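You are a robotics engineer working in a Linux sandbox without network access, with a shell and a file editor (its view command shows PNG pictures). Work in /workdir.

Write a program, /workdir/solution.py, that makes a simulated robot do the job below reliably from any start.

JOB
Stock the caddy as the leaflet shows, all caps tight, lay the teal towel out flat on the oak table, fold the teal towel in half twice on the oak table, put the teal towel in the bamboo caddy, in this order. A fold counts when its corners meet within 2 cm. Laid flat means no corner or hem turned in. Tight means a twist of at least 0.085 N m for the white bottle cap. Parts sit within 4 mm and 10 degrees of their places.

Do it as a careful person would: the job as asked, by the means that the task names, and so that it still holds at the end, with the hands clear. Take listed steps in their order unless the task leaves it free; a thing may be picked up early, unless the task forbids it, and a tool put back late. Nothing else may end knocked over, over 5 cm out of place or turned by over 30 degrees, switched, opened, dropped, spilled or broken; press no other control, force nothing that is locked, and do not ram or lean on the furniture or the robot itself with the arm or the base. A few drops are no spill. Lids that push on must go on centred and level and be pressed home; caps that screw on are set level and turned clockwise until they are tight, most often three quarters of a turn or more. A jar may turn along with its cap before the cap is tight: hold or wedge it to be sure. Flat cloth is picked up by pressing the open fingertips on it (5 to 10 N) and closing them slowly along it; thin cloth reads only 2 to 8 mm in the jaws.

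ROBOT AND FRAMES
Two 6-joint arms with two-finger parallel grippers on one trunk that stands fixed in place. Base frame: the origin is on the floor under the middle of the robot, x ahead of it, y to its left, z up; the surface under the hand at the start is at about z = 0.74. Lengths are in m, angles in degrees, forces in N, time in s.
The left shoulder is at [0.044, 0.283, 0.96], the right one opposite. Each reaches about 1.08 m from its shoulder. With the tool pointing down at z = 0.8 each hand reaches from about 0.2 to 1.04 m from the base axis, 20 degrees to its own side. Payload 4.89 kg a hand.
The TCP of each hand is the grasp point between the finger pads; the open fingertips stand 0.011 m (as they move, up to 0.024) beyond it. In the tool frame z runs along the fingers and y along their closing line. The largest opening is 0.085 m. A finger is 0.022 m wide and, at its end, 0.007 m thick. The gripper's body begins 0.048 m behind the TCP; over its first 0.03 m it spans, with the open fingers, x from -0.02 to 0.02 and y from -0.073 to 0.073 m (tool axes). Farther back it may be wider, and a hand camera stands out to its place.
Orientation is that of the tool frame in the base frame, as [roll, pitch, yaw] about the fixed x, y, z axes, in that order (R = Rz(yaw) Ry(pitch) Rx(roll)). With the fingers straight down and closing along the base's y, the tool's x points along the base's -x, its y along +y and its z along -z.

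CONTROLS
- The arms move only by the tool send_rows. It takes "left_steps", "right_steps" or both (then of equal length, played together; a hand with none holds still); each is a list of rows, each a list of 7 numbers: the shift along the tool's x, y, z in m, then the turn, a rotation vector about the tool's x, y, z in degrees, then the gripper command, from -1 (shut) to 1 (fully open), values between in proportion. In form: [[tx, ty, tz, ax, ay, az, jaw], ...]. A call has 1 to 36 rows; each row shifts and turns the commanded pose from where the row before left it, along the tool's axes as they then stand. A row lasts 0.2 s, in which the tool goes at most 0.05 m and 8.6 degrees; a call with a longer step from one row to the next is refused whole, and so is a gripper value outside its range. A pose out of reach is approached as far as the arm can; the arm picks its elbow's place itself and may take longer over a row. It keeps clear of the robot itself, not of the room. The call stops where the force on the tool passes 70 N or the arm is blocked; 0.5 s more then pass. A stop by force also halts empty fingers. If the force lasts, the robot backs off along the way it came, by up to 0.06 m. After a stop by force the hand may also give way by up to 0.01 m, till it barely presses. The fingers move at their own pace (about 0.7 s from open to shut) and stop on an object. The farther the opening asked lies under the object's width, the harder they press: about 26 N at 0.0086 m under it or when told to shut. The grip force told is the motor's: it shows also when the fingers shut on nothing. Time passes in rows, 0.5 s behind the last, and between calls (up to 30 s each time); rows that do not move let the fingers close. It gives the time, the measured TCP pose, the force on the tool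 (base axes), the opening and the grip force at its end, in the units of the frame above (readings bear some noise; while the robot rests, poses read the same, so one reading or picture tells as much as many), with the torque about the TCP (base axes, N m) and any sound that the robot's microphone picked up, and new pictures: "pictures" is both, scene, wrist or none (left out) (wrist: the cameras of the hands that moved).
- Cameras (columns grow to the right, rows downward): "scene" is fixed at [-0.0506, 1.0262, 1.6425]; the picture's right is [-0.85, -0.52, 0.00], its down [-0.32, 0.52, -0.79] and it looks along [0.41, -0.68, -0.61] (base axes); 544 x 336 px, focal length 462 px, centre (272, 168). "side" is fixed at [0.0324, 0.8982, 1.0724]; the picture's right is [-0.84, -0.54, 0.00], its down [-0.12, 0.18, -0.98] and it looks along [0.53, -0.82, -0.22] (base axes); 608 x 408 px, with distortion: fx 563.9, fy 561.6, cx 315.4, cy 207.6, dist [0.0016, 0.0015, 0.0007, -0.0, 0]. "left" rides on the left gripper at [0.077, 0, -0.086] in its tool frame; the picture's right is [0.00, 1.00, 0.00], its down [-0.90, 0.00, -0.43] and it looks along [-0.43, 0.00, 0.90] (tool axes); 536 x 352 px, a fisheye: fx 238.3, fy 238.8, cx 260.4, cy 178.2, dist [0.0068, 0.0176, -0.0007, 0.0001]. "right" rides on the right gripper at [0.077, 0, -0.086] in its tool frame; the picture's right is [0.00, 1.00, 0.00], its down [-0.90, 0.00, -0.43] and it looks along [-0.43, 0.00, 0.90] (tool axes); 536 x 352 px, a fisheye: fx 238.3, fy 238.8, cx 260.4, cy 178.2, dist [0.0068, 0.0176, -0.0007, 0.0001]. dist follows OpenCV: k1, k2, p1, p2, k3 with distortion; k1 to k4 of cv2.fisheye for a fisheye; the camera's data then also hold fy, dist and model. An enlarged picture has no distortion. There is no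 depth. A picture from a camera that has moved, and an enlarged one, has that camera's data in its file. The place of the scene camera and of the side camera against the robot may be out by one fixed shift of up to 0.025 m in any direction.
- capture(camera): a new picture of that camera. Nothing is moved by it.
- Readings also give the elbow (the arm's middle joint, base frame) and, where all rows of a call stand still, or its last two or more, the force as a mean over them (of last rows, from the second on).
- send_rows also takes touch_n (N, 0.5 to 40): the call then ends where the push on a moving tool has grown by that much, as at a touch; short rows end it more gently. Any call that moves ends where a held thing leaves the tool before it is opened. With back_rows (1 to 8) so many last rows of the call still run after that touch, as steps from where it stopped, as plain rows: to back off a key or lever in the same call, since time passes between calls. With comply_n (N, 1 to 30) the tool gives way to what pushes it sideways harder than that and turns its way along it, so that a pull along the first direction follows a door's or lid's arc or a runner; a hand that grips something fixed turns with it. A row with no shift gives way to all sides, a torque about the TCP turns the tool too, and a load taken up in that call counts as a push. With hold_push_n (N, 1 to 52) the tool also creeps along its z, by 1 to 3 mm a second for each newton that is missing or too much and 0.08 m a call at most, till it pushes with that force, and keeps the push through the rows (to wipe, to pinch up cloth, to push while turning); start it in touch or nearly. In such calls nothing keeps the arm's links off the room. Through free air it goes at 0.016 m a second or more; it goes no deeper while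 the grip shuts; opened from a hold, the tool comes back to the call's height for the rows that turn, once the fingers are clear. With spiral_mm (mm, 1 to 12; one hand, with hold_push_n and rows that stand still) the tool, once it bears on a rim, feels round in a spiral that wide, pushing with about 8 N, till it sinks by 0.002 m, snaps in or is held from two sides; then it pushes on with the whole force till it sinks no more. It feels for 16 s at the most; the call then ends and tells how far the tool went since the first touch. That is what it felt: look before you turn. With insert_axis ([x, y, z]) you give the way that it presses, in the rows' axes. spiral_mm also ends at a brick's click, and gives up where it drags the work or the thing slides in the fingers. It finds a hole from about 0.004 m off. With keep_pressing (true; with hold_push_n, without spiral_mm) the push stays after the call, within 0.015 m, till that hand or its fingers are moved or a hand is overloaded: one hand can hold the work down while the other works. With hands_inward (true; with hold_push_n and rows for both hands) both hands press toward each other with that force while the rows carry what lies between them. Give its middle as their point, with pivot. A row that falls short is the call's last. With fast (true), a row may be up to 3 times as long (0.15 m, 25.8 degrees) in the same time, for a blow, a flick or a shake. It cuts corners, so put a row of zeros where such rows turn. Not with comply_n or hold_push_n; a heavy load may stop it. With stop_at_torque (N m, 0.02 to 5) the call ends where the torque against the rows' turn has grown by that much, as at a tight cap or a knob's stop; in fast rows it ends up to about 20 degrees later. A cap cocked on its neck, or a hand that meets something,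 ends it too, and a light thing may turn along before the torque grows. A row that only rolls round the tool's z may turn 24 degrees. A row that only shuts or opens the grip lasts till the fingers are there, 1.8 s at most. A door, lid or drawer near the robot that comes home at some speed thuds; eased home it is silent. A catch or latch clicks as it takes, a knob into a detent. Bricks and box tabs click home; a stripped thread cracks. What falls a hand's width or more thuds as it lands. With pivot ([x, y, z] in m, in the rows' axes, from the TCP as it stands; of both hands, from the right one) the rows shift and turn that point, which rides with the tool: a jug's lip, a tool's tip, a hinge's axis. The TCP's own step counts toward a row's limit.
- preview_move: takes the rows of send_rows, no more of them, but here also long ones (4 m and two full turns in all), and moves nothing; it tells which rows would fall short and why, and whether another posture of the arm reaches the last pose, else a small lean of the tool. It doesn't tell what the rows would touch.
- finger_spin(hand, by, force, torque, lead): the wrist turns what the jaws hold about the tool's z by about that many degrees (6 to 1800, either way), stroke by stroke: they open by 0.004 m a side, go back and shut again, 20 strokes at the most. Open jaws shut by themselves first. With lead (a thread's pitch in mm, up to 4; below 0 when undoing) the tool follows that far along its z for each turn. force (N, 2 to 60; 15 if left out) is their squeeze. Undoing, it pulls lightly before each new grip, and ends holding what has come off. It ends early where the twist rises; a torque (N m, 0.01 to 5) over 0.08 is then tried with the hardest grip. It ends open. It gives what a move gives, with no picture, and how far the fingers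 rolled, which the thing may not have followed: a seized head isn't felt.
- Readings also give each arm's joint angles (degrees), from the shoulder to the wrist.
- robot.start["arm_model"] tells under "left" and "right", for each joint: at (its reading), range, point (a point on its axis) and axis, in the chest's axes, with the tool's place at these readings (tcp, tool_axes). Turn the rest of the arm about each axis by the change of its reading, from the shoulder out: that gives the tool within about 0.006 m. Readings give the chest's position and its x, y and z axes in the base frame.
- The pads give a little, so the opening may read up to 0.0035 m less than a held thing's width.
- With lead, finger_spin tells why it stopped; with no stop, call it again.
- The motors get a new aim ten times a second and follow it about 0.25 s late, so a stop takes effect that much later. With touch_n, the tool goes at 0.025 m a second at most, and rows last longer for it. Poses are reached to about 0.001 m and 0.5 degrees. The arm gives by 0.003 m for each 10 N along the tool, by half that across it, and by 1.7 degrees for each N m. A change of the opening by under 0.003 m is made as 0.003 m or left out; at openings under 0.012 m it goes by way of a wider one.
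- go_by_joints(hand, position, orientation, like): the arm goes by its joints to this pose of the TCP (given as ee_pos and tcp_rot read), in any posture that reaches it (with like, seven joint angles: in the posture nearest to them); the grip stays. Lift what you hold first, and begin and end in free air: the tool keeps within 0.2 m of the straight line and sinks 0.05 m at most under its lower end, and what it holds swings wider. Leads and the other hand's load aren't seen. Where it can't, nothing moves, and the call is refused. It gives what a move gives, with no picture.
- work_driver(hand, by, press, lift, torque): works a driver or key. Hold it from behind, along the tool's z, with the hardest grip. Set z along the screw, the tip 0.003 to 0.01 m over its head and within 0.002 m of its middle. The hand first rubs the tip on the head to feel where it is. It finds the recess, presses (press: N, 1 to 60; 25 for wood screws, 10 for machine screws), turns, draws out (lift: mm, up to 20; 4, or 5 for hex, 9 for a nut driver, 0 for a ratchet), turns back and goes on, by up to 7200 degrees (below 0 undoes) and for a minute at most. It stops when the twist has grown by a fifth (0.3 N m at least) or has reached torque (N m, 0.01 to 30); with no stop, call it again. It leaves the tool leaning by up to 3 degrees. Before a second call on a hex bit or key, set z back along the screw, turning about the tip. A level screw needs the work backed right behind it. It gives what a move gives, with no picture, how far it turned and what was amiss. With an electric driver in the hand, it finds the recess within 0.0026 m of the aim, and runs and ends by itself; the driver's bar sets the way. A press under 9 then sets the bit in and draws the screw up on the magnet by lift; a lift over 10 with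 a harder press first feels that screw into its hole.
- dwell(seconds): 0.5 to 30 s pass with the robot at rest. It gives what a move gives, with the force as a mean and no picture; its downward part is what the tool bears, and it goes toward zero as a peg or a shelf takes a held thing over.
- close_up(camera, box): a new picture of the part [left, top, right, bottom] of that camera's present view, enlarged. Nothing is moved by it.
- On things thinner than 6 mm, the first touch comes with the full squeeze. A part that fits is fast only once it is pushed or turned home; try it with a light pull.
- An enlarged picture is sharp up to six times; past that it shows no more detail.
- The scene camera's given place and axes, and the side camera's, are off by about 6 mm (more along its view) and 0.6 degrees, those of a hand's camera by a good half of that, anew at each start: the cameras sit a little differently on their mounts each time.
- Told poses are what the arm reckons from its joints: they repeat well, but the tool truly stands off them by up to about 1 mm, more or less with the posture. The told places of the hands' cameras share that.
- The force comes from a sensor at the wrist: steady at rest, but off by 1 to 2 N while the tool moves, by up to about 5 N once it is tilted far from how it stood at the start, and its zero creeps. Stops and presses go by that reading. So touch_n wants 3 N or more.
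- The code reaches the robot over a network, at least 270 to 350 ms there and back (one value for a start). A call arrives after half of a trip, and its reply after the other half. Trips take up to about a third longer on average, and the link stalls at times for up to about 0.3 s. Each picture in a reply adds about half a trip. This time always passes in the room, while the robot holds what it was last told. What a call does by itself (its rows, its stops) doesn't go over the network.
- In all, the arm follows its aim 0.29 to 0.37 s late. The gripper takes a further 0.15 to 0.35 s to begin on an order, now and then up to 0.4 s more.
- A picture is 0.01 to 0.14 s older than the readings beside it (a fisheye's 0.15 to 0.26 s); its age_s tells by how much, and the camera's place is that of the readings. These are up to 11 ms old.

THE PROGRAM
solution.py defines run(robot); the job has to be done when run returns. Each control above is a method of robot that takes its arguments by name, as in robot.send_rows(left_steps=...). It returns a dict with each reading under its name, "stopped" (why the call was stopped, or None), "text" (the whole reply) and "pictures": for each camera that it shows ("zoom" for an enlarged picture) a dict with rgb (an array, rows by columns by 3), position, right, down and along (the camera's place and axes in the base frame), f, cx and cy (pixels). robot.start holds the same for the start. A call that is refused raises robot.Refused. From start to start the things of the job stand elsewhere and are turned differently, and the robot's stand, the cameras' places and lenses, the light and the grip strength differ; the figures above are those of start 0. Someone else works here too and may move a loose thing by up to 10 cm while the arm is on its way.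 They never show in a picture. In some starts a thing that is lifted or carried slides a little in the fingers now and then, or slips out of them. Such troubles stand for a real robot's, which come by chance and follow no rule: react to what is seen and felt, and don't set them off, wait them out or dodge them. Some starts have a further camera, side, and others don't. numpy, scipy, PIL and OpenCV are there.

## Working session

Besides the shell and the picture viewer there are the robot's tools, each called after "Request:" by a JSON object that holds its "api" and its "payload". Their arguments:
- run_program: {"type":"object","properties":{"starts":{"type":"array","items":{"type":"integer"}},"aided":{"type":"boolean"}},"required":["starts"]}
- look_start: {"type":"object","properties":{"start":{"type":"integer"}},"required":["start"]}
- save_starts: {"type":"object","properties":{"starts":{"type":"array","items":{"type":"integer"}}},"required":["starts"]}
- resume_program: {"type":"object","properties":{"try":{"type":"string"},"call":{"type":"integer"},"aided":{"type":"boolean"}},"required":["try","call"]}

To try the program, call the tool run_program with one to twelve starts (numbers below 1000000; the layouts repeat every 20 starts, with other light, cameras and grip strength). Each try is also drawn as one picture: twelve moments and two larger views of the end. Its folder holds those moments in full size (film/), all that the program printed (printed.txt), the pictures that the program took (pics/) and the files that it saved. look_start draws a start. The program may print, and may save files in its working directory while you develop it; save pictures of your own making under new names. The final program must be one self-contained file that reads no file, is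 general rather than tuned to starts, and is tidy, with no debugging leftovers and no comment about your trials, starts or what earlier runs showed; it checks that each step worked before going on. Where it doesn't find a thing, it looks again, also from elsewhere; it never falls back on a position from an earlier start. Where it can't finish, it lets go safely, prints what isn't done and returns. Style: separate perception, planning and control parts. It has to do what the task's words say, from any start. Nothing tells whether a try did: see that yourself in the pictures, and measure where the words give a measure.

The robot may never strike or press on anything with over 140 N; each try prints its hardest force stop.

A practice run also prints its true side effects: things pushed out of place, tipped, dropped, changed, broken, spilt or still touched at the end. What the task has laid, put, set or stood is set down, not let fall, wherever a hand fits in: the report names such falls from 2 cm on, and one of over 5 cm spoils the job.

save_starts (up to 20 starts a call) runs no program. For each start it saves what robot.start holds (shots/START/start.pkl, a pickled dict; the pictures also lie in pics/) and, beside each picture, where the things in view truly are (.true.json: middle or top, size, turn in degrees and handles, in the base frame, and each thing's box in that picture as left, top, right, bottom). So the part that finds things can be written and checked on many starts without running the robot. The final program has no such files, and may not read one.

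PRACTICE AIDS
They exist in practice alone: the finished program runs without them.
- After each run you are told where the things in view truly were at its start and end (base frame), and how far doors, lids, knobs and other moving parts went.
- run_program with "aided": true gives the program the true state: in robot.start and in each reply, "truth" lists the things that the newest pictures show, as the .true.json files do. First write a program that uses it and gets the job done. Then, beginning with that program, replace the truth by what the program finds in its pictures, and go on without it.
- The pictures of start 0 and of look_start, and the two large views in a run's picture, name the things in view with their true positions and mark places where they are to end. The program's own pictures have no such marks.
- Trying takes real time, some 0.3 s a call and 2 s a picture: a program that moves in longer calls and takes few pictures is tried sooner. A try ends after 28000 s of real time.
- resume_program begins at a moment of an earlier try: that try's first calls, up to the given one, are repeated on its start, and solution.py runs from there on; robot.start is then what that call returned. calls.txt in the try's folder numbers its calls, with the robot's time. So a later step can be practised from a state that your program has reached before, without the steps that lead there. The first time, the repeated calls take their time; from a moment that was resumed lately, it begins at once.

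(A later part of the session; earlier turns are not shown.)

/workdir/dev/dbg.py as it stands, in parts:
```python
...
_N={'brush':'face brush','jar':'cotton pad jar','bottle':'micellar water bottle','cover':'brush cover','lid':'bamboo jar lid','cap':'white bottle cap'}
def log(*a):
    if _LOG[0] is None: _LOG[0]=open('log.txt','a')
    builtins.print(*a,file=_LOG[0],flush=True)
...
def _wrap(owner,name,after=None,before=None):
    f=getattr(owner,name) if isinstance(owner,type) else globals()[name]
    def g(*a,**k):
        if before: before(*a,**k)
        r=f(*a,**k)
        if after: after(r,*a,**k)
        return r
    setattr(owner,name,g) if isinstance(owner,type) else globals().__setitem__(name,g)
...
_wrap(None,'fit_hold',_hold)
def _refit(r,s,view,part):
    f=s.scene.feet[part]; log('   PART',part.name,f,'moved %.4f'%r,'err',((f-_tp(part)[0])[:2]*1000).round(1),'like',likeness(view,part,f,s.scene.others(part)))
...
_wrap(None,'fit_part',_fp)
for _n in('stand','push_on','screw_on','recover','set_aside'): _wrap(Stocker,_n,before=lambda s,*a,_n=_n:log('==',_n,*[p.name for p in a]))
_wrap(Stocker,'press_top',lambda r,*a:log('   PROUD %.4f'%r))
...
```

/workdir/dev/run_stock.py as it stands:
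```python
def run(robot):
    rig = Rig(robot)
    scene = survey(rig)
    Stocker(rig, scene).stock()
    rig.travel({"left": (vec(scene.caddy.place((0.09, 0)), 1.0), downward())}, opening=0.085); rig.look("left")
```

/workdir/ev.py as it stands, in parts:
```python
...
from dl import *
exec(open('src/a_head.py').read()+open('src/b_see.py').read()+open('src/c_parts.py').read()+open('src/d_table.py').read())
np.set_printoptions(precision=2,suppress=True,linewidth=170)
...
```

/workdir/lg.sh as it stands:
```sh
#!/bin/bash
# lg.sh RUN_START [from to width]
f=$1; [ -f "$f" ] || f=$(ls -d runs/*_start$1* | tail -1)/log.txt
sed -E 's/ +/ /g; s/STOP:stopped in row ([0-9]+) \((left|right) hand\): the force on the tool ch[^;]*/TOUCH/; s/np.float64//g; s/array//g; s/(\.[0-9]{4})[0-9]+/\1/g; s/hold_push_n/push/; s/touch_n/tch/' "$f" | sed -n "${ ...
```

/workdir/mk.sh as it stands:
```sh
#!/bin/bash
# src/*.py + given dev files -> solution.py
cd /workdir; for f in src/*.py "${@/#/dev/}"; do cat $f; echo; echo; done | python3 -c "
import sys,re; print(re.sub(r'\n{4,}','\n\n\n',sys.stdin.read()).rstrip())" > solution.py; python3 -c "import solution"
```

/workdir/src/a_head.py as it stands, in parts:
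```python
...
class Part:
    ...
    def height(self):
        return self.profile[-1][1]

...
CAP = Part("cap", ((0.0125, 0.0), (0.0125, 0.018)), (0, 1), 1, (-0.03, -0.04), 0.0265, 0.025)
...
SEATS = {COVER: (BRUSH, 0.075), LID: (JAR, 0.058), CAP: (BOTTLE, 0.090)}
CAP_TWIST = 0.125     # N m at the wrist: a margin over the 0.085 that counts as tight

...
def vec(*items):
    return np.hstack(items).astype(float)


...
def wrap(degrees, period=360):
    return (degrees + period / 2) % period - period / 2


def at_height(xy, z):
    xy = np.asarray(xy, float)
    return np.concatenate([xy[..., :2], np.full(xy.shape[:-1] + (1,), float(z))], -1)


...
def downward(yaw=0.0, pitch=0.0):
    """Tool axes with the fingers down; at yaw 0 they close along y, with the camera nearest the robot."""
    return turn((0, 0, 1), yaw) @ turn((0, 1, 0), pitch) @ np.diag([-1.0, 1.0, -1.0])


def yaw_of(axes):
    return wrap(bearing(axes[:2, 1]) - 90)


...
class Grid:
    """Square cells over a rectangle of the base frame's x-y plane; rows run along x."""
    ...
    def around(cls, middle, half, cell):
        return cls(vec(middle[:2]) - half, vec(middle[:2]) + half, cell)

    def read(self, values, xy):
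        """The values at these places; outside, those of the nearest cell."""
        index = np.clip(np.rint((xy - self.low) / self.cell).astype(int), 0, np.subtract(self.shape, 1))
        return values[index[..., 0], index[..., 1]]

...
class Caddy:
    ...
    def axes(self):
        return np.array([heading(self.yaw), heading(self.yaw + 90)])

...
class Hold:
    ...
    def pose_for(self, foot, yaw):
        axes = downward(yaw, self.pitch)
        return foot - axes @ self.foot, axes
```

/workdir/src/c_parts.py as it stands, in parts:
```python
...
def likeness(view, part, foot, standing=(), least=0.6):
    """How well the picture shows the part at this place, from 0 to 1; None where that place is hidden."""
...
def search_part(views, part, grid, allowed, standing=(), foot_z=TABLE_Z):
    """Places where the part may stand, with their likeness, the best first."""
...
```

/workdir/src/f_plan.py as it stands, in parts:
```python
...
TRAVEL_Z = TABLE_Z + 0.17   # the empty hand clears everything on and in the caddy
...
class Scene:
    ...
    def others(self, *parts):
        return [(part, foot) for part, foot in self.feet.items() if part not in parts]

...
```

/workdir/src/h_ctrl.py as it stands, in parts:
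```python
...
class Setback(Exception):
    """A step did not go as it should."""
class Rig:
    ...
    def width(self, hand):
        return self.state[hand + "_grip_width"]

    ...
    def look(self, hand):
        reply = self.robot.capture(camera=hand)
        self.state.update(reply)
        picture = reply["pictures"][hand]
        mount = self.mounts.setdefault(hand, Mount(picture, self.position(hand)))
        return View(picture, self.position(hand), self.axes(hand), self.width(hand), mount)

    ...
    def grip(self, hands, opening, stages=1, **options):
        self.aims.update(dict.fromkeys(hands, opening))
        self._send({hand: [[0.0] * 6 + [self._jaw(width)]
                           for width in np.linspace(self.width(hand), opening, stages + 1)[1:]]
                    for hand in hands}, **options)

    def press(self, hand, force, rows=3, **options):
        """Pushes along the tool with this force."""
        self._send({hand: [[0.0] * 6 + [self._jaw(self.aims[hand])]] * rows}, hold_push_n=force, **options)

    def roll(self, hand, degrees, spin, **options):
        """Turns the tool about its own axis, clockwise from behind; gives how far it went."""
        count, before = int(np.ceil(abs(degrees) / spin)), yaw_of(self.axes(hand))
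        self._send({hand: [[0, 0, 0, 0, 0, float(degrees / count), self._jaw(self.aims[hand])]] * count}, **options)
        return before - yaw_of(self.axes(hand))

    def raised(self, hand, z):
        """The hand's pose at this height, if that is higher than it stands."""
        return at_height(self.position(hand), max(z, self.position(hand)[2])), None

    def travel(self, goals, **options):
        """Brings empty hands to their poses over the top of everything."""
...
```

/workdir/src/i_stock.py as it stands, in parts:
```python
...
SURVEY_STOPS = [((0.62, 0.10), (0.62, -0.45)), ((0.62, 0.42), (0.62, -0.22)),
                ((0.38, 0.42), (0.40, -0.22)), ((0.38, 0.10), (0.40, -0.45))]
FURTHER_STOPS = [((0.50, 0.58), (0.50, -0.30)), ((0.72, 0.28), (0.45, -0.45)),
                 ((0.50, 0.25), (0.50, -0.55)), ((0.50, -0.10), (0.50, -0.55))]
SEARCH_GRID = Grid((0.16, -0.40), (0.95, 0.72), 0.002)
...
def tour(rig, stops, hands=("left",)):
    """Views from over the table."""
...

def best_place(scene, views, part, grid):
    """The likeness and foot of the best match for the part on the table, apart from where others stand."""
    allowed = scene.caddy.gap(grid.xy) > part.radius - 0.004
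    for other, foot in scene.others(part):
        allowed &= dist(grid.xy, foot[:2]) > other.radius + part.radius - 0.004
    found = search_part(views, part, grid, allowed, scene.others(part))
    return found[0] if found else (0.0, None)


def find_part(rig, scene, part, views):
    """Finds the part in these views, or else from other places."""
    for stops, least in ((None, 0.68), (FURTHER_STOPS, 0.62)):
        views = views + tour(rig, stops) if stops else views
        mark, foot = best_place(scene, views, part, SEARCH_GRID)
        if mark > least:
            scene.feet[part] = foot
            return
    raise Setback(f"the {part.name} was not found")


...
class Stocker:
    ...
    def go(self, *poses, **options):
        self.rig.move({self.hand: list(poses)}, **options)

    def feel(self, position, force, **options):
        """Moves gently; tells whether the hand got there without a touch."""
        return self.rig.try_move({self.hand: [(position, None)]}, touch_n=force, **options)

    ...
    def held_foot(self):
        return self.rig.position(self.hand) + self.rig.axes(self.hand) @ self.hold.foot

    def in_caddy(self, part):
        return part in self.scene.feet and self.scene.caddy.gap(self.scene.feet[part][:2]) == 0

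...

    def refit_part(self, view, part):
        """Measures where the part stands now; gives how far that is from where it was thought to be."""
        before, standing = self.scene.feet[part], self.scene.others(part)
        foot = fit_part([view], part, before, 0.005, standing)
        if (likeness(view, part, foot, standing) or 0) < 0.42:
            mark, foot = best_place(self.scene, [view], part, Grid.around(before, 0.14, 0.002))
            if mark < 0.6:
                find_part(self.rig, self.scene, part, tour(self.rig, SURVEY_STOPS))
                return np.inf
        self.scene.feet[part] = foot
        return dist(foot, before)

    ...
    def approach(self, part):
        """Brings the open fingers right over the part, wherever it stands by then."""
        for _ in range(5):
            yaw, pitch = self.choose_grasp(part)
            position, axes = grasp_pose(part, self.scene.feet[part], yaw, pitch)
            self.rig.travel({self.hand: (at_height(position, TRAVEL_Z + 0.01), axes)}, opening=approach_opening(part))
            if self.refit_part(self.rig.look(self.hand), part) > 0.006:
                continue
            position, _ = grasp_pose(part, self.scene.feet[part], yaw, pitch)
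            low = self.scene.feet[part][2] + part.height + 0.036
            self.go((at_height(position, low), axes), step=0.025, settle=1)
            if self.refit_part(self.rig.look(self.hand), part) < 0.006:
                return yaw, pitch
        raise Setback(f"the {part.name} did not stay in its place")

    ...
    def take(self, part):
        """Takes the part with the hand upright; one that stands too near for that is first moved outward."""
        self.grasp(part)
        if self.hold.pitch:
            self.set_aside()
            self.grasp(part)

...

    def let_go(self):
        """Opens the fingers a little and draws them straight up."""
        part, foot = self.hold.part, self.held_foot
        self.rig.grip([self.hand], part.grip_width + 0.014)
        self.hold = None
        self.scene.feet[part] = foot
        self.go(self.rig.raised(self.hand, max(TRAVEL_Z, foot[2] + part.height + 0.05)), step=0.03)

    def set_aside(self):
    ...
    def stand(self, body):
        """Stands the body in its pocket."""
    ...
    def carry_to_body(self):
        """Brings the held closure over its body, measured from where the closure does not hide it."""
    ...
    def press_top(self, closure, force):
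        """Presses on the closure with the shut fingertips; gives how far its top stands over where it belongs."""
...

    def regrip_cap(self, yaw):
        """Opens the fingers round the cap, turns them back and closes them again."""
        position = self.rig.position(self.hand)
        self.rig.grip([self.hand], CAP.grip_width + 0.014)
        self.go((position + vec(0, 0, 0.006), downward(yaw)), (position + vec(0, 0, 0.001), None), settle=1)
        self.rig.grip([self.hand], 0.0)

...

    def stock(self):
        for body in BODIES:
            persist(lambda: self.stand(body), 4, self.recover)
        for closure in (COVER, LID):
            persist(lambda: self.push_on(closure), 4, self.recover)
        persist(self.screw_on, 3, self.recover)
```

View /workdir/v/a.png

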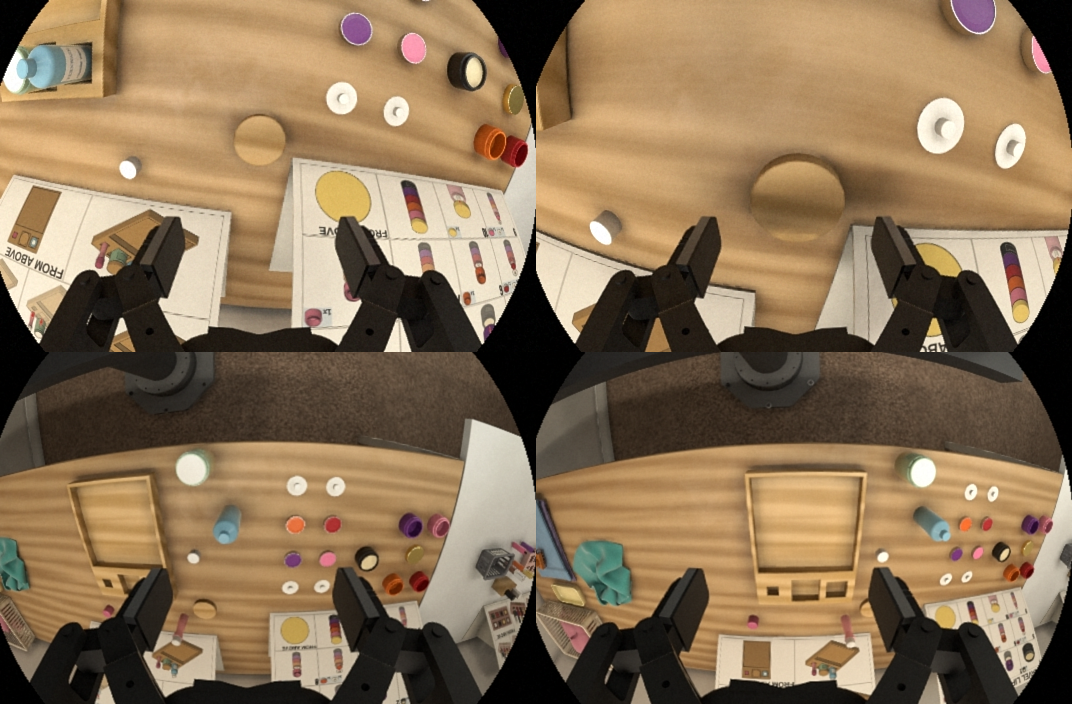

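```bash
cd /workdir; python3 - <<'EOF'
p='src/i_stock.py'; s=open(p).read()
a=s.index('    def regrip_cap'); b=s.index('    def stock(self)')
s=s[:a]+'''    # ---- the screw cap

    def regrip_cap(self, yaw, z):
        """Opens the fingers round the cap, turns them back and closes them again at this height."""
        position = at_height(self.rig.position(self.hand), z)
        self.rig.grip([self.hand], CAP.grip_width + 0.014)
        self.go((position + vec(0, 0, 0.007), downward(yaw)), step=0.01, spin=8.5)
        self.go((position, None), settle=1)
        self.rig.grip([self.hand], 0.0)
        if abs(self.rig.width(self.hand) - CAP.grip_width) > 0.004:
            raise Setback("the fingers did not close on the cap")

    def start_cap(self):
        """Sets the cap level on the neck and turns it into the thread."""
        self.take(CAP)
        seat, yaw = self.carry_to_body()
        self.feel(self.hold.pose_for(seat + vec(0, 0, 0.006), yaw)[0], 4)
        self.rig.press(self.hand, 8)
        if self.held_foot[2] > seat[2] + 0.009:
            self.rig.press(self.hand, 8, spiral_mm=3)
        if self.held_foot[2] > seat[2] + 0.009:
            raise Setback("the cap did not go onto the neck")
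        self.rig.roll(self.hand, yaw + 125, 8, hold_push_n=8, stop_at_torque=0.06)
        self.let_go(rise=False)
        self.scene.feet[CAP] = seat

    def tighten_cap(self):
        """Runs the cap down, then twists it tight. Pressing on it wedges the bottle, so that it does not turn along.

        Under that push the fingers creep down the cap, so each hard twist is short and begins with a new grip.
        """
        rig = self.rig
        grip_z = self.scene.feet[CAP][2] + CAP.grip_height + 0.002
        for stroke in range(4):
            self.regrip_cap(110, grip_z + 0.002 * (stroke == 0))
            rig.roll(self.hand, 230, 8, hold_push_n=8, stop_at_torque=0.06)
            if rig.stopped:
                break
        for push in (20, 20, 22, 22, 24, 24):
            self.regrip_cap(np.clip(yaw_of(rig.axes(self.hand)), -80, 110), grip_z)
            rig.press(self.hand, push, rows=2)
            rig.roll(self.hand, 36, 2, hold_push_n=push, stop_at_torque=CAP_TWIST)
            off_shoulder = rig.position(self.hand)[2] > grip_z - 0.006
            if "torque" in (rig.stopped or "") and off_shoulder:
                return
        raise Setback("the cap did not get tight")

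    def screw_on(self):
        if self.in_caddy(CAP):
            self.rig.travel({self.hand: (self.scene.feet[CAP] + vec(0, 0, 0.04), downward())}, opening=0.04)
        else:
            self.start_cap()
        self.tighten_cap()
        self.rig.grip([self.hand], CAP.grip_width + 0.014)
        self.go(self.rig.raised(self.hand, TRAVEL_Z), step=0.03)
        if abs(self.press_top(CAP, 5)) > 0.002:
            raise Setback("the cap is not right down")

'''+s[b:]
s=s.replace('''    def let_go(self):
        """Opens the fingers a little and draws them straight up."""''','''    def let_go(self, rise=True):
        """Opens the fingers a little and draws them straight up."""''')
s=s.replace('''        self.go(self.rig.raised(self.hand, max(TRAVEL_Z, foot[2] + part.height + 0.05)), step=0.03)
''','''        if rise:
            self.go(self.rig.raised(self.hand, max(TRAVEL_Z, foot[2] + part.height + 0.05)), step=0.03)
''')
s=s.replace('''    """The likeness and foot of the best match for the part on the table, apart from where others stand."""''','''    """The foot of the best match for the part on the table, if it is good or stands well out from the next."""''')
s=s.replace('def best_place(scene, views, part, grid):','def best_place(scene, views, part, grid, good):')
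s=s.replace('''    found = search_part(views, part, grid, allowed, scene.others(part))
    return found[0] if found else (0.0, None)
''','''    (mark, foot), (next_mark, _), *_ = search_part(views, part, grid, allowed, scene.others(part)) + [(0, None)] * 2
    return foot if mark > np.clip(next_mark + 0.2, 0.48, good) else None
''')
s=s.replace('''    for stops, least in ((None, 0.68), (FURTHER_STOPS, 0.62)):
        views = views + tour(rig, stops) if stops else views
        mark, foot = best_place(scene, views, part, SEARCH_GRID)
        if mark > least:
''','''    for stops, good in ((None, 0.68), (FURTHER_STOPS, 0.62)):
        views = views + tour(rig, stops) if stops else views
        foot = best_place(scene, views, part, SEARCH_GRID, good)
        if foot is not None:
''')
s=s.replace('''    def refit_part(self, view, part):''','''    def refit_part(self, view, part, least):''')
s=s.replace('''        if (likeness(view, part, foot, standing) or 0) < 0.42:
            mark, foot = best_place(self.scene, [view], part, Grid.around(before, 0.14, 0.002))
            if mark < 0.6:
                find_part(self.rig, self.scene, part, tour(self.rig, SURVEY_STOPS))
                return np.inf
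''','''        mark = likeness(view, part, foot, standing) or 0
        if mark < 0.5:
            elsewhere = best_place(self.scene, [view], part, Grid.around(before, 0.14, 0.002), 0.6)
            if elsewhere is not None:
                foot = elsewhere
            elif mark < least:
                find_part(self.rig, self.scene, part, tour(self.rig, SURVEY_STOPS))
                return np.inf
''')
s=s.replace("self.refit_part(self.rig.look(self.hand), part) > 0.006","self.refit_part(self.rig.look(self.hand), part, 0.36) > 0.006")
s=s.replace("self.refit_part(self.rig.look(self.hand), part) < 0.006","self.refit_part(self.rig.look(self.hand), part, 0.26) < 0.006")
open(p,'w').write(s)
p='src/a_head.py'; s=open(p).read()
s=s.replace("CAP_TWIST = 0.125 ","CAP_TWIST = 0.14  ")
open(p,'w').write(s)
p='dev/dbg.py'; s=open(p).read()
s=s.replace("def _refit(r,s,view,part):","def _refit(r,s,view,part,*a):")
s=s.replace("for _n in('stand',","""def _rel(r,s):
    s.rig.look('left'); b,c=[_TRUTH.get(_N[k],dict(yaw=0,foot_top_z=0)) for k in('bottle','cap')]; log('   CAPREL',b['yaw'],wrap(c['yaw']-b['yaw']),c['foot_top_z'])
_wrap(Stocker,'tighten_cap',_rel)
for _n in('stand',""")
open(p,'w').write(s)
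EOF
./mk.sh run_stock.py dbg.py
```

```text
(no output)
```

Request:
{"api": "run_program", "payload": {"starts": [30,31,33,40,41,42,43,44], "aided": true}}

```text
start 30: the program ran to its end; ended at 408 s after 205 calls; force stops 0; side effects: none; picture: runs/029_start30/film.png
truly, at the start (base frame, m): micellar water bottle middle [0.477, 0.394, 0.791], turned -102.0 degrees; cotton pad jar middle [0.715, -0.067, 0.773], turned -40.0 degrees; face brush middle [0.787, 0.24, 0.787], turned 161.0 degrees; white bottle cap middle [0.631, 0.264, 0.749], turned 10.0 degrees; bamboo jar lid middle [0.547, 0.319, 0.747], turned -6.0 degrees; brush cover middle [0.766, 0.176, 0.753], turned -117.0 degrees; teal towel middle [0.674, -0.472, 0.761], its own corners [[0.691, -0.409, 0.743], [0.708, -0.527, 0.743], [0.641, -0.582, 0.796], [0.631, -0.37, 0.743]], 35% lying open; oak table top [0.738, -0.02, 0.74], turned -90.0 degrees; bamboo caddy top [0.538, 0.125, 0.75], turned -90.0 degrees; bamboo caddy middle [0.578, 0.125, 0.756], turned -90.0 degrees; dust cover middle [0.703, 0.495, 0.745], turned -90.0 degrees; purple colour pan middle [0.623, 0.495, 0.745], turned -90.0 degrees; orange colour pan middle [0.543, 0.495, 0.745], turned -90.0 degrees; leaflet middle [0.953, 0.094, 0.873], turned -93.0 degrees; dust cover middle [0.703, 0.57, 0.745], turned -90.0 degrees; pink colour pan middle [0.623, 0.57, 0.745], turned -90.0 degrees
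truly, at the end (base frame, m): micellar water bottle middle [0.685, 0.191, 0.801], turned 106.0 degrees; cotton pad jar middle [0.683, 0.125, 0.783], turned -130.0 degrees; face brush middle [0.684, 0.056, 0.797], turned 161.0 degrees; white bottle cap middle [0.685, 0.191, 0.849], turned -143.0 degrees; bamboo jar lid middle [0.683, 0.125, 0.816], turned 81.0 degrees; brush cover middle [0.684, 0.056, 0.839], turned -155.0 degrees; teal towel middle [0.674, -0.472, 0.761], its own corners [[0.691, -0.409, 0.743], [0.708, -0.527, 0.743], [0.641, -0.582, 0.796], [0.631, -0.37, 0.743]], 35% lying open; oak table top [0.738, -0.02, 0.74], turned -90.0 degrees; bamboo caddy top [0.538, 0.125, 0.75], turned -90.0 degrees; bamboo caddy middle [0.578, 0.125, 0.756], turned -90.0 degrees; leaflet middle [0.953, 0.094, 0.873], turned -93.0 degrees; cream pot middle [0.508, -0.69, 0.785], turned -90.0 degrees; hair claw middle [0.618, -0.68, 0.792], turned -20.0 degrees
setback: the cap did not get tight

start 31: the program ran to its end; ended at 326 s after 161 calls; force stops 0; side effects: none; picture: runs/029_start31/film.png
truly, at the start (base frame, m): micellar water bottle middle [0.474, 0.37, 0.791], turned 86.0 degrees; cotton pad jar middle [0.372, 0.32, 0.773], turned -80.0 degrees; face brush middle [0.755, 0.228, 0.787], turned 85.0 degrees; white bottle cap middle [0.563, 0.289, 0.749], turned 32.0 degrees; bamboo jar lid middle [0.717, 0.29, 0.747], turned -88.0 degrees; brush cover middle [0.752, -0.005, 0.753], turned 151.0 degrees; teal towel middle [0.632, -0.411, 0.758], its own corners [[0.645, -0.332, 0.743], [0.68, -0.452, 0.742], [0.623, -0.578, 0.744], [0.536, -0.317, 0.743]], 41% lying open; oak table top [0.688, -0.02, 0.74], turned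 -90.0 degrees; bamboo caddy top [0.488, 0.125, 0.75], turned -90.0 degrees; bamboo caddy middle [0.528, 0.125, 0.756], turned -90.0 degrees; purple colour pan middle [0.573, 0.495, 0.745], turned -90.0 degrees; dust cover middle [0.653, 0.495, 0.745], turned -90.0 degrees; leaflet middle [0.916, 0.097, 0.873], turned -90.0 degrees; orange colour pan middle [0.493, 0.495, 0.745], turned -90.0 degrees; dust cover middle [0.418, 0.495, 0.745], turned -90.0 degrees; pink colour pan middle [0.573, 0.57, 0.745], turned -90.0 degrees
truly, at the end (base frame, m): micellar water bottle middle [0.635, 0.192, 0.801], turned -99.0 degrees; cotton pad jar middle [0.633, 0.123, 0.783], turned 10.0 degrees; face brush middle [0.634, 0.056, 0.797], turned 83.0 degrees; white bottle cap middle [0.635, 0.192, 0.849], turned 123.0 degrees; bamboo jar lid middle [0.633, 0.123, 0.815], turned 2.0 degrees; brush cover middle [0.634, 0.056, 0.839], turned 150.0 degrees; teal towel middle [0.632, -0.411, 0.758], its own corners [[0.645, -0.332, 0.743], [0.68, -0.452, 0.742], [0.623, -0.578, 0.744], [0.536, -0.317, 0.743]], 41% lying open; oak table top [0.688, -0.02, 0.74], turned -90.0 degrees; bamboo caddy top [0.488, 0.125, 0.75], turned -90.0 degrees; bamboo caddy middle [0.528, 0.125, 0.756], turned -90.0 degrees; leaflet middle [0.916, 0.097, 0.873], turned -90.0 degrees; cream pot middle [0.458, -0.69, 0.785], turned -90.0 degrees; hair claw middle [0.568, -0.68, 0.792], turned -20.0 degrees; folded blue shorts middle [0.519, -0.745, 0.764], turned -89.0 degrees; folded purple shorts middle [0.511, -0.748, 0.748], turned -91.0 degrees

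start 33: the program ran to its end; ended at 319 s after 157 calls; force stops 0; side effects: none; picture: runs/029_start33/film.png
truly, at the start (base frame, m): micellar water bottle middle [0.375, 0.412, 0.791], turned -90.0 degrees; cotton pad jar middle [0.524, 0.446, 0.773], turned -149.0 degrees; face brush middle [0.66, 0.207, 0.787], turned -68.0 degrees; white bottle cap middle [0.715, 0.348, 0.749], turned -73.0 degrees; bamboo jar lid middle [0.685, 0.417, 0.747], turned 91.0 degrees; brush cover middle [0.727, 0.283, 0.753], turned 7.0 degrees; teal towel middle [0.599, -0.371, 0.759], its own corners [[0.597, -0.296, 0.743], [0.652, -0.407, 0.742], [0.651, -0.484, 0.782], [0.472, -0.309, 0.744]], 37% lying open; oak table top [0.638, 0.08, 0.74], turned -90.0 degrees; bamboo caddy top [0.438, 0.225, 0.75], turned -90.0 degrees; bamboo caddy middle [0.478, 0.225, 0.756], turned -90.0 degrees; leaflet middle [0.86, 0.273, 0.873], turned -91.0 degrees; purple colour pan middle [0.523, 0.595, 0.745], turned -90.0 degrees; orange colour pan middle [0.443, 0.595, 0.745], turned -90.0 degrees; dust cover middle [0.603, 0.595, 0.745], turned -90.0 degrees
truly, at the end (base frame, m): micellar water bottle middle [0.585, 0.292, 0.801], turned -27.0 degrees; cotton pad jar middle [0.584, 0.227, 0.783], turned 121.0 degrees; face brush middle [0.583, 0.156, 0.797], turned -68.0 degrees; white bottle cap middle [0.585, 0.292, 0.849], turned 85.0 degrees; bamboo jar lid middle [0.584, 0.227, 0.815], turned 16.0 degrees; brush cover middle [0.583, 0.156, 0.839], turned -1.0 degrees; teal towel middle [0.599, -0.371, 0.759], its own corners [[0.597, -0.296, 0.743], [0.652, -0.407, 0.742], [0.651, -0.484, 0.782], [0.472, -0.309, 0.744]], 37% lying open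; oak table top [0.638, 0.08, 0.74], turned -90.0 degrees; bamboo caddy top [0.438, 0.225, 0.75], turned -90.0 degrees; bamboo caddy middle [0.478, 0.225, 0.756], turned -90.0 degrees; cream pot middle [0.408, -0.59, 0.785], turned -90.0 degrees; leaflet middle [0.86, 0.273, 0.873], turned -91.0 degrees; hair claw middle [0.518, -0.58, 0.792], turned -20.0 degrees; folded blue shorts middle [0.469, -0.645, 0.764], turned -89.0 degrees; folded purple shorts middle [0.461, -0.648, 0.748], turned -91.0 degrees; yellow dish middle [0.673, -0.57, 0.751], turned -90.0 degrees

start 40: the program ran to its end; ended at 338 s after 163 calls; force stops 0; side effects: none; picture: runs/029_start40/film.png
truly, at the start (base frame, m): micellar water bottle middle [0.655, 0.315, 0.791], turned -21.0 degrees; cotton pad jar middle [0.704, 0.429, 0.773], turned -92.0 degrees; face brush middle [0.652, 0.24, 0.787], turned -131.0 degrees; white bottle cap middle [0.651, 0.1, 0.749], turned -39.0 degrees; bamboo jar lid middle [0.537, 0.36, 0.747], turned -105.0 degrees; brush cover middle [0.341, 0.321, 0.753], turned -180.0 degrees; teal towel middle [0.502, -0.344, 0.758], its own corners [[0.534, -0.282, 0.743], [0.533, -0.4, 0.743], [0.441, -0.49, 0.743], [0.466, -0.247, 0.743]], 40% lying open; oak table top [0.588, 0.03, 0.74], turned -90.0 degrees; bamboo caddy top [0.388, 0.175, 0.75], turned -90.0 degrees; leaflet middle [0.807, 0.152, 0.873], turned -89.0 degrees; bamboo caddy middle [0.428, 0.175, 0.756], turned -90.0 degrees; dust cover middle [0.553, 0.545, 0.745], turned -90.0 degrees; purple colour pan middle [0.473, 0.545, 0.745], turned -90.0 degrees
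truly, at the end (base frame, m): micellar water bottle middle [0.535, 0.241, 0.801], turned 75.0 degrees; cotton pad jar middle [0.534, 0.175, 0.783], turned -62.0 degrees; face brush middle [0.534, 0.106, 0.797], turned 177.0 degrees; white bottle cap middle [0.535, 0.241, 0.849], turned -52.0 degrees; bamboo jar lid middle [0.534, 0.175, 0.815], turned 166.0 degrees; brush cover middle [0.534, 0.106, 0.839], turned 98.0 degrees; teal towel middle [0.502, -0.344, 0.758], its own corners [[0.534, -0.282, 0.743], [0.533, -0.4, 0.743], [0.441, -0.49, 0.743], [0.466, -0.247, 0.743]], 40% lying open; oak table top [0.588, 0.03, 0.74], turned -90.0 degrees; bamboo caddy top [0.388, 0.175, 0.75], turned -90.0 degrees; bamboo caddy middle [0.428, 0.175, 0.756], turned -90.0 degrees; leaflet middle [0.807, 0.152, 0.873], turned -89.0 degrees; hair claw middle [0.468, -0.63, 0.792], turned -20.0 degrees; cream pot middle [0.358, -0.64, 0.785], turned -90.0 degrees; folded blue shorts middle [0.419, -0.695, 0.764], turned -89.0 degrees; folded purple shorts middle [0.411, -0.698, 0.748], turned -91.0 degrees; yellow dish middle [0.623, -0.62, 0.751], turned -90.0 degrees

start 41: the program ran to its end; ended at 315 s after 162 calls; force stops 0; side effects: none; picture: runs/029_start41/film.png
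truly, at the start (base frame, m): micellar water bottle middle [0.674, 0.394, 0.791], turned 44.0 degrees; cotton pad jar middle [0.508, 0.34, 0.773], turned -162.0 degrees; face brush middle [0.599, 0.128, 0.787], turned 10.0 degrees; white bottle cap middle [0.445, 0.274, 0.749], turned 81.0 degrees; bamboo jar lid middle [0.63, 0.015, 0.747], turned -172.0 degrees; brush cover middle [0.594, 0.261, 0.753], turned -71.0 degrees; teal towel middle [0.587, -0.405, 0.758], its own corners [[0.607, -0.329, 0.743], [0.617, -0.455, 0.743], [0.547, -0.552, 0.77], [0.553, -0.312, 0.743]], 37% lying open; oak table top [0.588, -0.02, 0.74], turned -90.0 degrees; bamboo caddy top [0.367, 0.104, 0.75], turned -86.0 degrees; bamboo caddy middle [0.407, 0.106, 0.756], turned -86.0 degrees; leaflet middle [0.812, 0.083, 0.873], turned -90.0 degrees; yellow dish middle [0.623, -0.67, 0.751], turned -90.0 degrees; dust cover middle [0.553, 0.495, 0.745], turned -90.0 degrees; hair claw middle [0.468, -0.68, 0.792], turned -20.0 degrees; purple colour pan middle [0.473, 0.495, 0.745], turned -90.0 degrees
truly, at the end (base frame, m): micellar water bottle middle [0.509, 0.178, 0.801], turned -131.0 degrees; cotton pad jar middle [0.512, 0.114, 0.783], turned 118.0 degrees; face brush middle [0.518, 0.043, 0.797], turned 14.0 degrees; white bottle cap middle [0.509, 0.178, 0.849], turned -157.0 degrees; bamboo jar lid middle [0.512, 0.114, 0.815], turned 82.0 degrees; brush cover middle [0.518, 0.043, 0.839], turned -68.0 degrees; teal towel middle [0.587, -0.405, 0.758], its own corners [[0.607, -0.329, 0.743], [0.617, -0.455, 0.743], [0.547, -0.552, 0.77], [0.553, -0.312, 0.743]], 37% lying open; oak table top [0.588, -0.02, 0.74], turned -90.0 degrees; bamboo caddy top [0.367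, 0.104, 0.75], turned -86.0 degrees; bamboo caddy middle [0.407, 0.106, 0.756], turned -86.0 degrees; leaflet middle [0.812, 0.083, 0.873], turned -90.0 degrees; hair claw middle [0.468, -0.68, 0.792], turned -20.0 degrees; cream pot middle [0.358, -0.69, 0.785], turned -90.0 degrees; folded blue shorts middle [0.419, -0.745, 0.764], turned -89.0 degrees; folded purple shorts middle [0.412, -0.748, 0.748], turned -91.0 degrees

start 42: the program ran to its end; ended at 415 s after 203 calls; force stops 0; side effects: none; picture: runs/029_start42/film.png
truly, at the start (base frame, m): micellar water bottle middle [0.416, 0.35, 0.791], turned 89.0 degrees; cotton pad jar middle [0.379, 0.436, 0.773], turned -20.0 degrees; face brush middle [0.724, 0.352, 0.787], turned -5.0 degrees; white bottle cap middle [0.47, 0.431, 0.749], turned 93.0 degrees; bamboo jar lid middle [0.606, 0.446, 0.747], turned 156.0 degrees; brush cover middle [0.667, 0.223, 0.753], turned -99.0 degrees; teal towel middle [0.608, -0.428, 0.761], its own corners [[0.632, -0.336, 0.743], [0.667, -0.448, 0.743], [0.651, -0.488, 0.754], [0.537, -0.365, 0.743]], 34% lying open; oak table top [0.638, 0.03, 0.74], turned -90.0 degrees; bamboo caddy top [0.438, 0.175, 0.75], turned -90.0 degrees; bamboo caddy middle [0.478, 0.175, 0.756], turned -90.0 degrees; leaflet middle [0.864, 0.184, 0.873], turned -90.0 degrees; purple colour pan middle [0.523, 0.545, 0.745], turned -90.0 degrees
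truly, at the end (base frame, m): micellar water bottle middle [0.584, 0.239, 0.801], turned -62.0 degrees; cotton pad jar middle [0.583, 0.175, 0.783], turned 92.0 degrees; face brush middle [0.584, 0.104, 0.797], turned -8.0 degrees; white bottle cap middle [0.584, 0.239, 0.849], turned -140.0 degrees; bamboo jar lid middle [0.583, 0.175, 0.815], turned 66.0 degrees; brush cover middle [0.584, 0.104, 0.839], turned -137.0 degrees; teal towel middle [0.608, -0.428, 0.761], its own corners [[0.632, -0.336, 0.743], [0.667, -0.448, 0.743], [0.651, -0.488, 0.754], [0.537, -0.365, 0.743]], 34% lying open; oak table top [0.638, 0.03, 0.74], turned -90.0 degrees; bamboo caddy top [0.438, 0.175, 0.75], turned -90.0 degrees; bamboo caddy middle [0.478, 0.175, 0.756], turned -90.0 degrees; leaflet middle [0.864, 0.184, 0.873], turned -90.0 degrees; cream pot middle [0.408, -0.64, 0.785], turned -90.0 degrees; hair claw middle [0.518, -0.63, 0.792], turned -20.0 degrees; folded blue shorts middle [0.469, -0.695, 0.764], turned -89.0 degrees; folded purple shorts middle [0.461, -0.698, 0.748], turned -91.0 degrees
setback: the cap did not get tight

start 43: the program ran to its end; ended at 317 s after 164 calls; force stops 0; side effects: none; picture: runs/029_start43/film.png
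truly, at the start (base frame, m): micellar water bottle middle [0.475, 0.453, 0.791], turned 126.0 degrees; cotton pad jar middle [0.624, 0.426, 0.773], turned -106.0 degrees; face brush middle [0.73, 0.29, 0.787], turned -58.0 degrees; white bottle cap middle [0.554, 0.438, 0.749], turned 43.0 degrees; bamboo jar lid middle [0.716, 0.421, 0.747], turned -23.0 degrees; brush cover middle [0.73, 0.145, 0.753], turned -118.0 degrees; teal towel middle [0.629, -0.336, 0.759], its own corners [[0.657, -0.256, 0.743], [0.651, -0.38, 0.743], [0.59, -0.483, 0.765], [0.593, -0.241, 0.743]], 36% lying open; oak table top [0.688, 0.08, 0.74], turned -90.0 degrees; bamboo caddy top [0.488, 0.225, 0.75], turned -90.0 degrees; bamboo caddy middle [0.528, 0.225, 0.756], turned -90.0 degrees; leaflet middle [0.899, 0.211, 0.873], turned -89.0 degrees; dust cover middle [0.653, 0.595, 0.745], turned -90.0 degrees; purple colour pan middle [0.573, 0.595, 0.745], turned -90.0 degrees; orange colour pan middle [0.493, 0.595, 0.745], turned -90.0 degrees
truly, at the end (base frame, m): micellar water bottle middle [0.635, 0.293, 0.801], turned -172.0 degrees; cotton pad jar middle [0.634, 0.226, 0.783], turned 164.0 degrees; face brush middle [0.634, 0.155, 0.797], turned -58.0 degrees; white bottle cap middle [0.635, 0.293, 0.849], turned -160.0 degrees; bamboo jar lid middle [0.634, 0.226, 0.815], turned -112.0 degrees; brush cover middle [0.634, 0.155, 0.839], turned -155.0 degrees; teal towel middle [0.629, -0.336, 0.759], its own corners [[0.657, -0.256, 0.743], [0.651, -0.38, 0.743], [0.59, -0.483, 0.765], [0.593, -0.241, 0.743]], 36% lying open; oak table top [0.688, 0.08, 0.74], turned -90.0 degrees; bamboo caddy top [0.488, 0.225, 0.75], turned -90.0 degrees; bamboo caddy middle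 [0.528, 0.225, 0.756], turned -90.0 degrees; leaflet middle [0.899, 0.211, 0.873], turned -89.0 degrees; cream pot middle [0.458, -0.59, 0.785], turned -90.0 degrees; hair claw middle [0.568, -0.58, 0.792], turned -20.0 degrees; folded blue shorts middle [0.519, -0.645, 0.764], turned -89.0 degrees; folded purple shorts middle [0.511, -0.648, 0.748], turned -91.0 degrees

start 44: the program ran to its end; ended at 330 s after 171 calls; force stops 0; side effects: none; picture: runs/029_start44/film.png
truly, at the start (base frame, m): micellar water bottle middle [0.486, 0.394, 0.791], turned 164.0 degrees; cotton pad jar middle [0.496, 0.274, 0.773], turned -118.0 degrees; face brush middle [0.57, 0.281, 0.787], turned 118.0 degrees; white bottle cap middle [0.371, 0.277, 0.749], turned 45.0 degrees; bamboo jar lid middle [0.586, 0.38, 0.747], turned -142.0 degrees; brush cover middle [0.674, 0.131, 0.753], turned -154.0 degrees; teal towel middle [0.573, -0.402, 0.759], its own corners [[0.589, -0.326, 0.743], [0.619, -0.45, 0.743], [0.558, -0.569, 0.745], [0.522, -0.328, 0.743]], 40% lying open; oak table top [0.638, -0.02, 0.74], turned -90.0 degrees; bamboo caddy top [0.5, 0.017, 0.75], turned -6.0 degrees; leaflet middle [0.844, 0.08, 0.873], turned -86.0 degrees; bamboo caddy middle [0.504, 0.057, 0.756], turned -6.0 degrees; dust cover middle [0.603, 0.495, 0.745], turned -90.0 degrees; purple colour pan middle [0.523, 0.495, 0.745], turned -90.0 degrees; dust cover middle [0.603, 0.57, 0.745], turned -90.0 degrees; orange colour pan middle [0.443, 0.495, 0.745], turned -90.0 degrees; pink colour pan middle [0.523, 0.57, 0.745], turned -90.0 degrees
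truly, at the end (base frame, m): micellar water bottle middle [0.451, 0.167, 0.801], turned 138.0 degrees; cotton pad jar middle [0.515, 0.161, 0.783], turned -124.0 degrees; face brush middle [0.584, 0.155, 0.797], turned 112.0 degrees; white bottle cap middle [0.451, 0.167, 0.849], turned -153.0 degrees; bamboo jar lid middle [0.515, 0.161, 0.815], turned -148.0 degrees; brush cover middle [0.584, 0.155, 0.839], turned -139.0 degrees; teal towel middle [0.573, -0.402, 0.759], its own corners [[0.589, -0.326, 0.743], [0.619, -0.45, 0.743], [0.558, -0.569, 0.745], [0.522, -0.328, 0.743]], 40% lying open; oak table top [0.638, -0.02, 0.74], turned -90.0 degrees; bamboo caddy top [0.5, 0.017, 0.75], turned -6.0 degrees; bamboo caddy middle [0.505, 0.057, 0.756], turned -6.0 degrees; leaflet middle [0.844, 0.08, 0.873], turned -86.0 degrees; cream pot middle [0.408, -0.69, 0.785], turned -90.0 degrees; hair claw middle [0.518, -0.68, 0.792], turned -20.0 degrees; folded blue shorts middle [0.469, -0.745, 0.764], turned -89.0 degrees; purple colour pan middle [0.523, 0.495, 0.745], turned -90.0 degrees; orange colour pan middle [0.443, 0.495, 0.745], turned -90.0 degrees
```

```bash
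cd /workdir; for s in 30 42 31 33 40 41 43 44; do echo "-- $s"; ./lg.sh $s | sed -n '/== screw_on/,$p' | grep -E "stop_at|CAPREL|PROUD" | sed -E 's/ l \[[0-9.]+ [0-9.]+ / /; s/STOP:.*/STOP/; s/stop_at_torque/sat/; s/ w0[.0-9]+//' | cut -c1-100; done
```

```text
-- 30
128 t246 0.8715] y-22 F[-1.2, 0.2, 1.6] T-0.01 g22.7 push=8 sat=0.06 STOP
134 t264 0.8682] y-120 F[0.9, 1.2, 7.4] T0.03 g23.0 push=8 sat=0.06 
139 t283 0.8669] y-120 F[-1.8, 1.0, 8.6] T0.01 g23.1 push=8 sat=0.06 
145 t300 0.868 ] y50 F[0.2, -0.7, 1.6] T-0.01 g22.8 push=8 sat=0.06 STOP
151 t311 0.8598] y40 F[-0.4, 1.1, 2.1] T0.0 g22.9 push=20 sat=0.14 STOP
157 t322 0.8593] y30 F[-0.4, 0.6, 1.8] T-0.03 g23.3 push=20 sat=0.14 STOP
163 t332 0.8599] y21 F[0.1, 0.3, 1.5] T0.0 g22.5 push=22 sat=0.14 STOP
169 t342 0.8594] y12 F[0.2, 0.2, 1.7] T-0.02 g22.9 push=22 sat=0.14 STOP
175 t352 0.8597] y2 F[0.3, 0.0, 2.5] T-0.02 g22.9 push=24 sat=0.14 STOP
181 t364 0.8594] y-7 F[-0.3, 0.7, 2.7] T-0.01 g22.7 push=24 sat=0.14 STOP
189 t379 0.8703] y81 F[0.2, 1.2, 0.7] T-0.01 g22.8 push=8 sat=0.06 STOP
195 t390 0.8675] y72 F[-0.3, 0.3, 1.6] T-0.02 g23.0 push=20 sat=0.14 STOP
 CAPREL 106.0 111.0 [0.84, 0.858]
 PROUD 0.0005
-- 42
131 t267 0.8698] y-125 F[-0.1, -1.2, 9.2] T0.01 g24.9 push=8 sat=0.06 
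137 t290 0.8686] y-120 F[0.2, 1.6, 6.2] T0.0 g24.8 push=8 sat=0.06 
143 t309 0.8674] y-71 F[-0.2, 0.6, 0.2] T-0.02 g24.6 push=8 sat=0.06 STOP
149 t321 0.8613] y-93 F[-0.3, 0.7, 1.8] T0.0 g24.6 push=20 sat=0.14 STOP
155 t332 0.8608] y-96 F[-0.5, 0.3, 1.6] T-0.02 g24.7 push=20 sat=0.14 STOP
161 t342 0.859 ] y-93 F[-1.0, 0.3, 2.2] T-0.01 g25.2 push=22 sat=0.14 STOP
167 t352 0.8591] y-91 F[-0.8, 0.5, 1.9] T-0.02 g24.8 push=22 sat=0.14 STOP
173 t362 0.859 ] y-89 F[-1.1, 0.7, 1.9] T-0.01 g24.7 push=24 sat=0.14 STOP
179 t371 0.8593] y-86 F[-0.9, 0.1, 2.1] T-0.02 g24.6 push=24 sat=0.14 STOP
187 t389 0.8702] y84 F[0.4, 0.3, 0.4] T-0.03 g25.1 push=8 sat=0.06 STOP
193 t398 0.8677] y75 F[-0.1, 0.7, 0.8] T0.01 g25.2 push=20 sat=0.14 STOP
 CAPREL -62.0 -78.0 [0.84, 0.858]
 PROUD -0.0001
-- 31
129 t241 0.8703] y-125 F[-2.1, -0.4, 7.0] T0.03 g29.8 push=8 sat=0.06 
135 t262 0.868 ] y-120 F[0.6, -1.7, 8.1] T0.02 g29.7 push=8 sat=0.06 
140 t281 0.8672] y-120 F[-0.7, -0.5, 8.0] T0.07 g29.8 push=8 sat=0.06 
145 t295 0.8685] y87 F[0.1, 0.4, 1.1] T-0.01 g29.8 push=8 sat=0.06 STOP
151 t310 0.8656] y52 F[0.1, 0.4, 1.4] T0.0 g29.7 push=20 sat=0.14 STOP
 CAPREL -99.0 -138.0 [0.84, 0.858]
 PROUD -0.0004
-- 33
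129 t243 0.87 ] y-125 F[-1.0, 0.2, 7.9] T0.02 g38.6 push=8 sat=0.06 
135 t266 0.8686] y-120 F[-1.1, -0.2, 7.2] T0.02 g38.3 push=8 sat=0.06 
141 t287 0.8674] y-76 F[0.0, -0.3, 1.1] T-0.01 g38.7 push=8 sat=0.06 STOP
147 t301 0.869 ] y-97 F[0.0, 0.3, 2.7] T-0.03 g38.9 push=20 sat=0.14 STOP
 CAPREL -27.0 112.0 [0.84, 0.858]
 PROUD 0.0002
-- 40
129 t245 0.8706] y-125 F[-2.0, 0.4, 7.9] T0.02 g35.4 push=8 sat=0.06 
136 t271 0.8688] y-120 F[-1.6, 1.2, 6.8] T0.02 g35.8 push=8 sat=0.06 
142 t292 0.8671] y-120 F[0.3, -0.8, 6.9] T0.05 g35.3 push=8 sat=0.06 
147 t310 0.8689] y-0 F[-0.4, -0.1, 0.6] T-0.01 g35.8 push=8 sat=0.06 STOP
153 t322 0.8677] y-14 F[-0.6, -0.1, 1.8] T-0.02 g36.0 push=20 sat=0.14 STOP
 CAPREL 75.0 -127.0 [0.84, 0.859]
 PROUD 0.0004
-- 41
129 t233 0.87 ] y-124 F[-2.8, 0.2, 9.1] T0.03 g29.7 push=8 sat=0.06 
135 t255 0.8688] y-120 F[-0.5, -0.6, 6.9] T0.05 g30.0 push=8 sat=0.06 
141 t276 0.8678] y-120 F[0.7, -0.7, 8.5] T0.04 g29.7 push=8 sat=0.06 
146 t289 0.868 ] y101 F[0.3, -0.7, 0.5] T0.0 g30.4 push=8 sat=0.06 STOP
152 t298 0.8689] y96 F[0.2, 0.2, 1.7] T-0.01 g29.7 push=20 sat=0.14 STOP
 CAPREL -131.0 -26.0 [0.84, 0.859]
 PROUD 0.0000
-- 43
129 t233 0.87 ] y-125 F[-0.7, 0.1, 6.6] T0.02 g35.2 push=8 sat=0.06 
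135 t255 0.869 ] y-120 F[0.5, 0.3, 7.1] T0.01 g35.9 push=8 sat=0.06 
141 t274 0.8676] y-70 F[0.0, 0.3, 0.4] T-0.01 g36.2 push=8 sat=0.06 STOP
147 t289 0.864 ] y-106 F[-1.4, 1.0, 18.3] T0.12 g35.8 push=20 sat=0.14 
154 t300 0.8674] y-86 F[-0.9, -0.5, 1.7] T-0.01 g35.5 push=20 sat=0.14 STOP
 CAPREL -172.0 12.0 [0.84, 0.858]
 PROUD 0.0000
-- 44
143 t258 0.8702] y-125 F[-0.5, 1.0, 7.6] T0.01 g40.4 push=8 sat=0.06 
149 t279 0.8689] y-120 F[1.9, 1.5, 7.1] T0.04 g40.7 push=8 sat=0.06 
155 t299 0.8667] y-73 F[0.7, 0.2, 0.7] T-0.02 g40.9 push=8 sat=0.06 STOP
161 t313 0.8683] y-95 F[0.0, -0.1, 1.6] T0.0 g40.9 push=20 sat=0.14 STOP
 CAPREL 138.0 68.0 [0.84, 0.858]
 PROUD 0.0002
```

```bash
cd /workdir; ./lg.sh 30 | grep -E "^(14[5-9]|15[0-7]|18[5-9]|19[0-5]) " | cut -c1-140
```

```text
145 t300 l [0.6844 0.1909 0.868 ] y50 F[0.2, -0.7, 1.6] T-0.01 w0.0248 g22.8 push=8 stop_at_torque=0.06 STOP:stopped in row 9 (left hand): t
146 t301 l [0.6846 0.1912 0.8681] y50 F[-0.1, 0.3, 0.3] T0.01 w0.0389 g0.0 
147 t303 l [0.6849 0.1912 0.8752] y50 F[0.5, 0.9, 0.1] T0.0 w0.0389 g0.1 
148 t304 l [0.6835 0.1911 0.8692] y50 F[0.0, 0.8, 0.5] T0.0 w0.0389 g0.0 
149 t306 l [0.6836 0.1911 0.8683] y50 F[0.7, 0.8, 0.5] T-0.01 w0.0248 g22.7 
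150 t308 l [0.6846 0.1912 0.8644] y50 F[-3.8, 1.3, 14.9] T0.06 w0.0248 g22.5 push=20 
151 t311 l [0.6848 0.1914 0.8598] y40 F[-0.4, 1.1, 2.1] T0.0 w0.0244 g22.9 push=20 stop_at_torque=0.14 STOP:stopped in row 6 (left hand): th
152 t313 l [0.6852 0.1915 0.8591] y40 F[0.3, 0.3, 0.6] T0.02 w0.0389 g0.0 
153 t314 l [0.6845 0.1915 0.8751] y40 F[0.4, 1.3, 0.0] T-0.01 w0.0389 g0.0 
154 t316 l [0.6848 0.1916 0.8689] y40 F[0.3, 0.4, -0.3] T0.0 w0.0389 g0.2 
155 t317 l [0.6848 0.1917 0.869 ] y40 F[0.1, 0.5, 0.0] T0.0 w0.0248 g22.4 
156 t319 l [0.6853 0.192 0.8651] y40 F[-3.6, 2.7, 14.6] T0.06 w0.0248 g22.5 push=20 
157 t322 l [0.6856 0.1918 0.8593] y30 F[-0.4, 0.6, 1.8] T-0.03 w0.0248 g23.3 push=20 stop_at_torque=0.14 STOP:stopped in row 7 (left hand): 
185 t370 l [0.6822 0.1909 0.8799] y0 F[-0.3, 0.3, 0.6] T0.01 w0.0404 g0.1 
186 t374 l [0.6823 0.1909 0.877 ] y110 F[0.4, -0.2, 0.3] T-0.01 w0.0408 g0.1 
187 t375 l [0.6822 0.191 0.8711] y110 F[0.1, 0.4, 0.5] T0.0 w0.0404 g0.2 
188 t377 l [0.6823 0.1911 0.8711] y110 F[0.3, 0.5, 0.5] T0.01 w0.0248 g22.8 
189 t379 l [0.6828 0.1908 0.8703] y81 F[0.2, 1.2, 0.7] T-0.01 w0.0244 g22.8 push=8 stop_at_torque=0.06 STOP:stopped in row 5 (left hand): th
190 t381 l [0.6828 0.1907 0.8703] y81 F[-0.1, 0.9, -0.1] T0.0 w0.0396 g0.1 
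191 t382 l [0.6825 0.1909 0.8754] y81 F[-0.5, 0.7, -0.9] T-0.01 w0.0396 g0.2 
192 t384 l [0.6827 0.1907 0.8683] y81 F[0.4, 0.6, 0.1] T0.0 w0.0396 g0.0 
193 t386 l [0.6826 0.1907 0.8682] y81 F[0.3, 0.7, 0.2] T0.0 w0.0244 g23.0 
194 t387 l [0.6836 0.1907 0.8682] y81 F[-3.6, 1.5, 21.0] T-0.01 w0.0244 g22.5 push=20 
195 t390 l [0.6845 0.1905 0.8675] y72 F[-0.3, 0.3, 1.6] T-0.02 w0.0244 g23.0 push=20 stop_at_torque=0.14 STOP:stopped in row 6 (left hand): 
```

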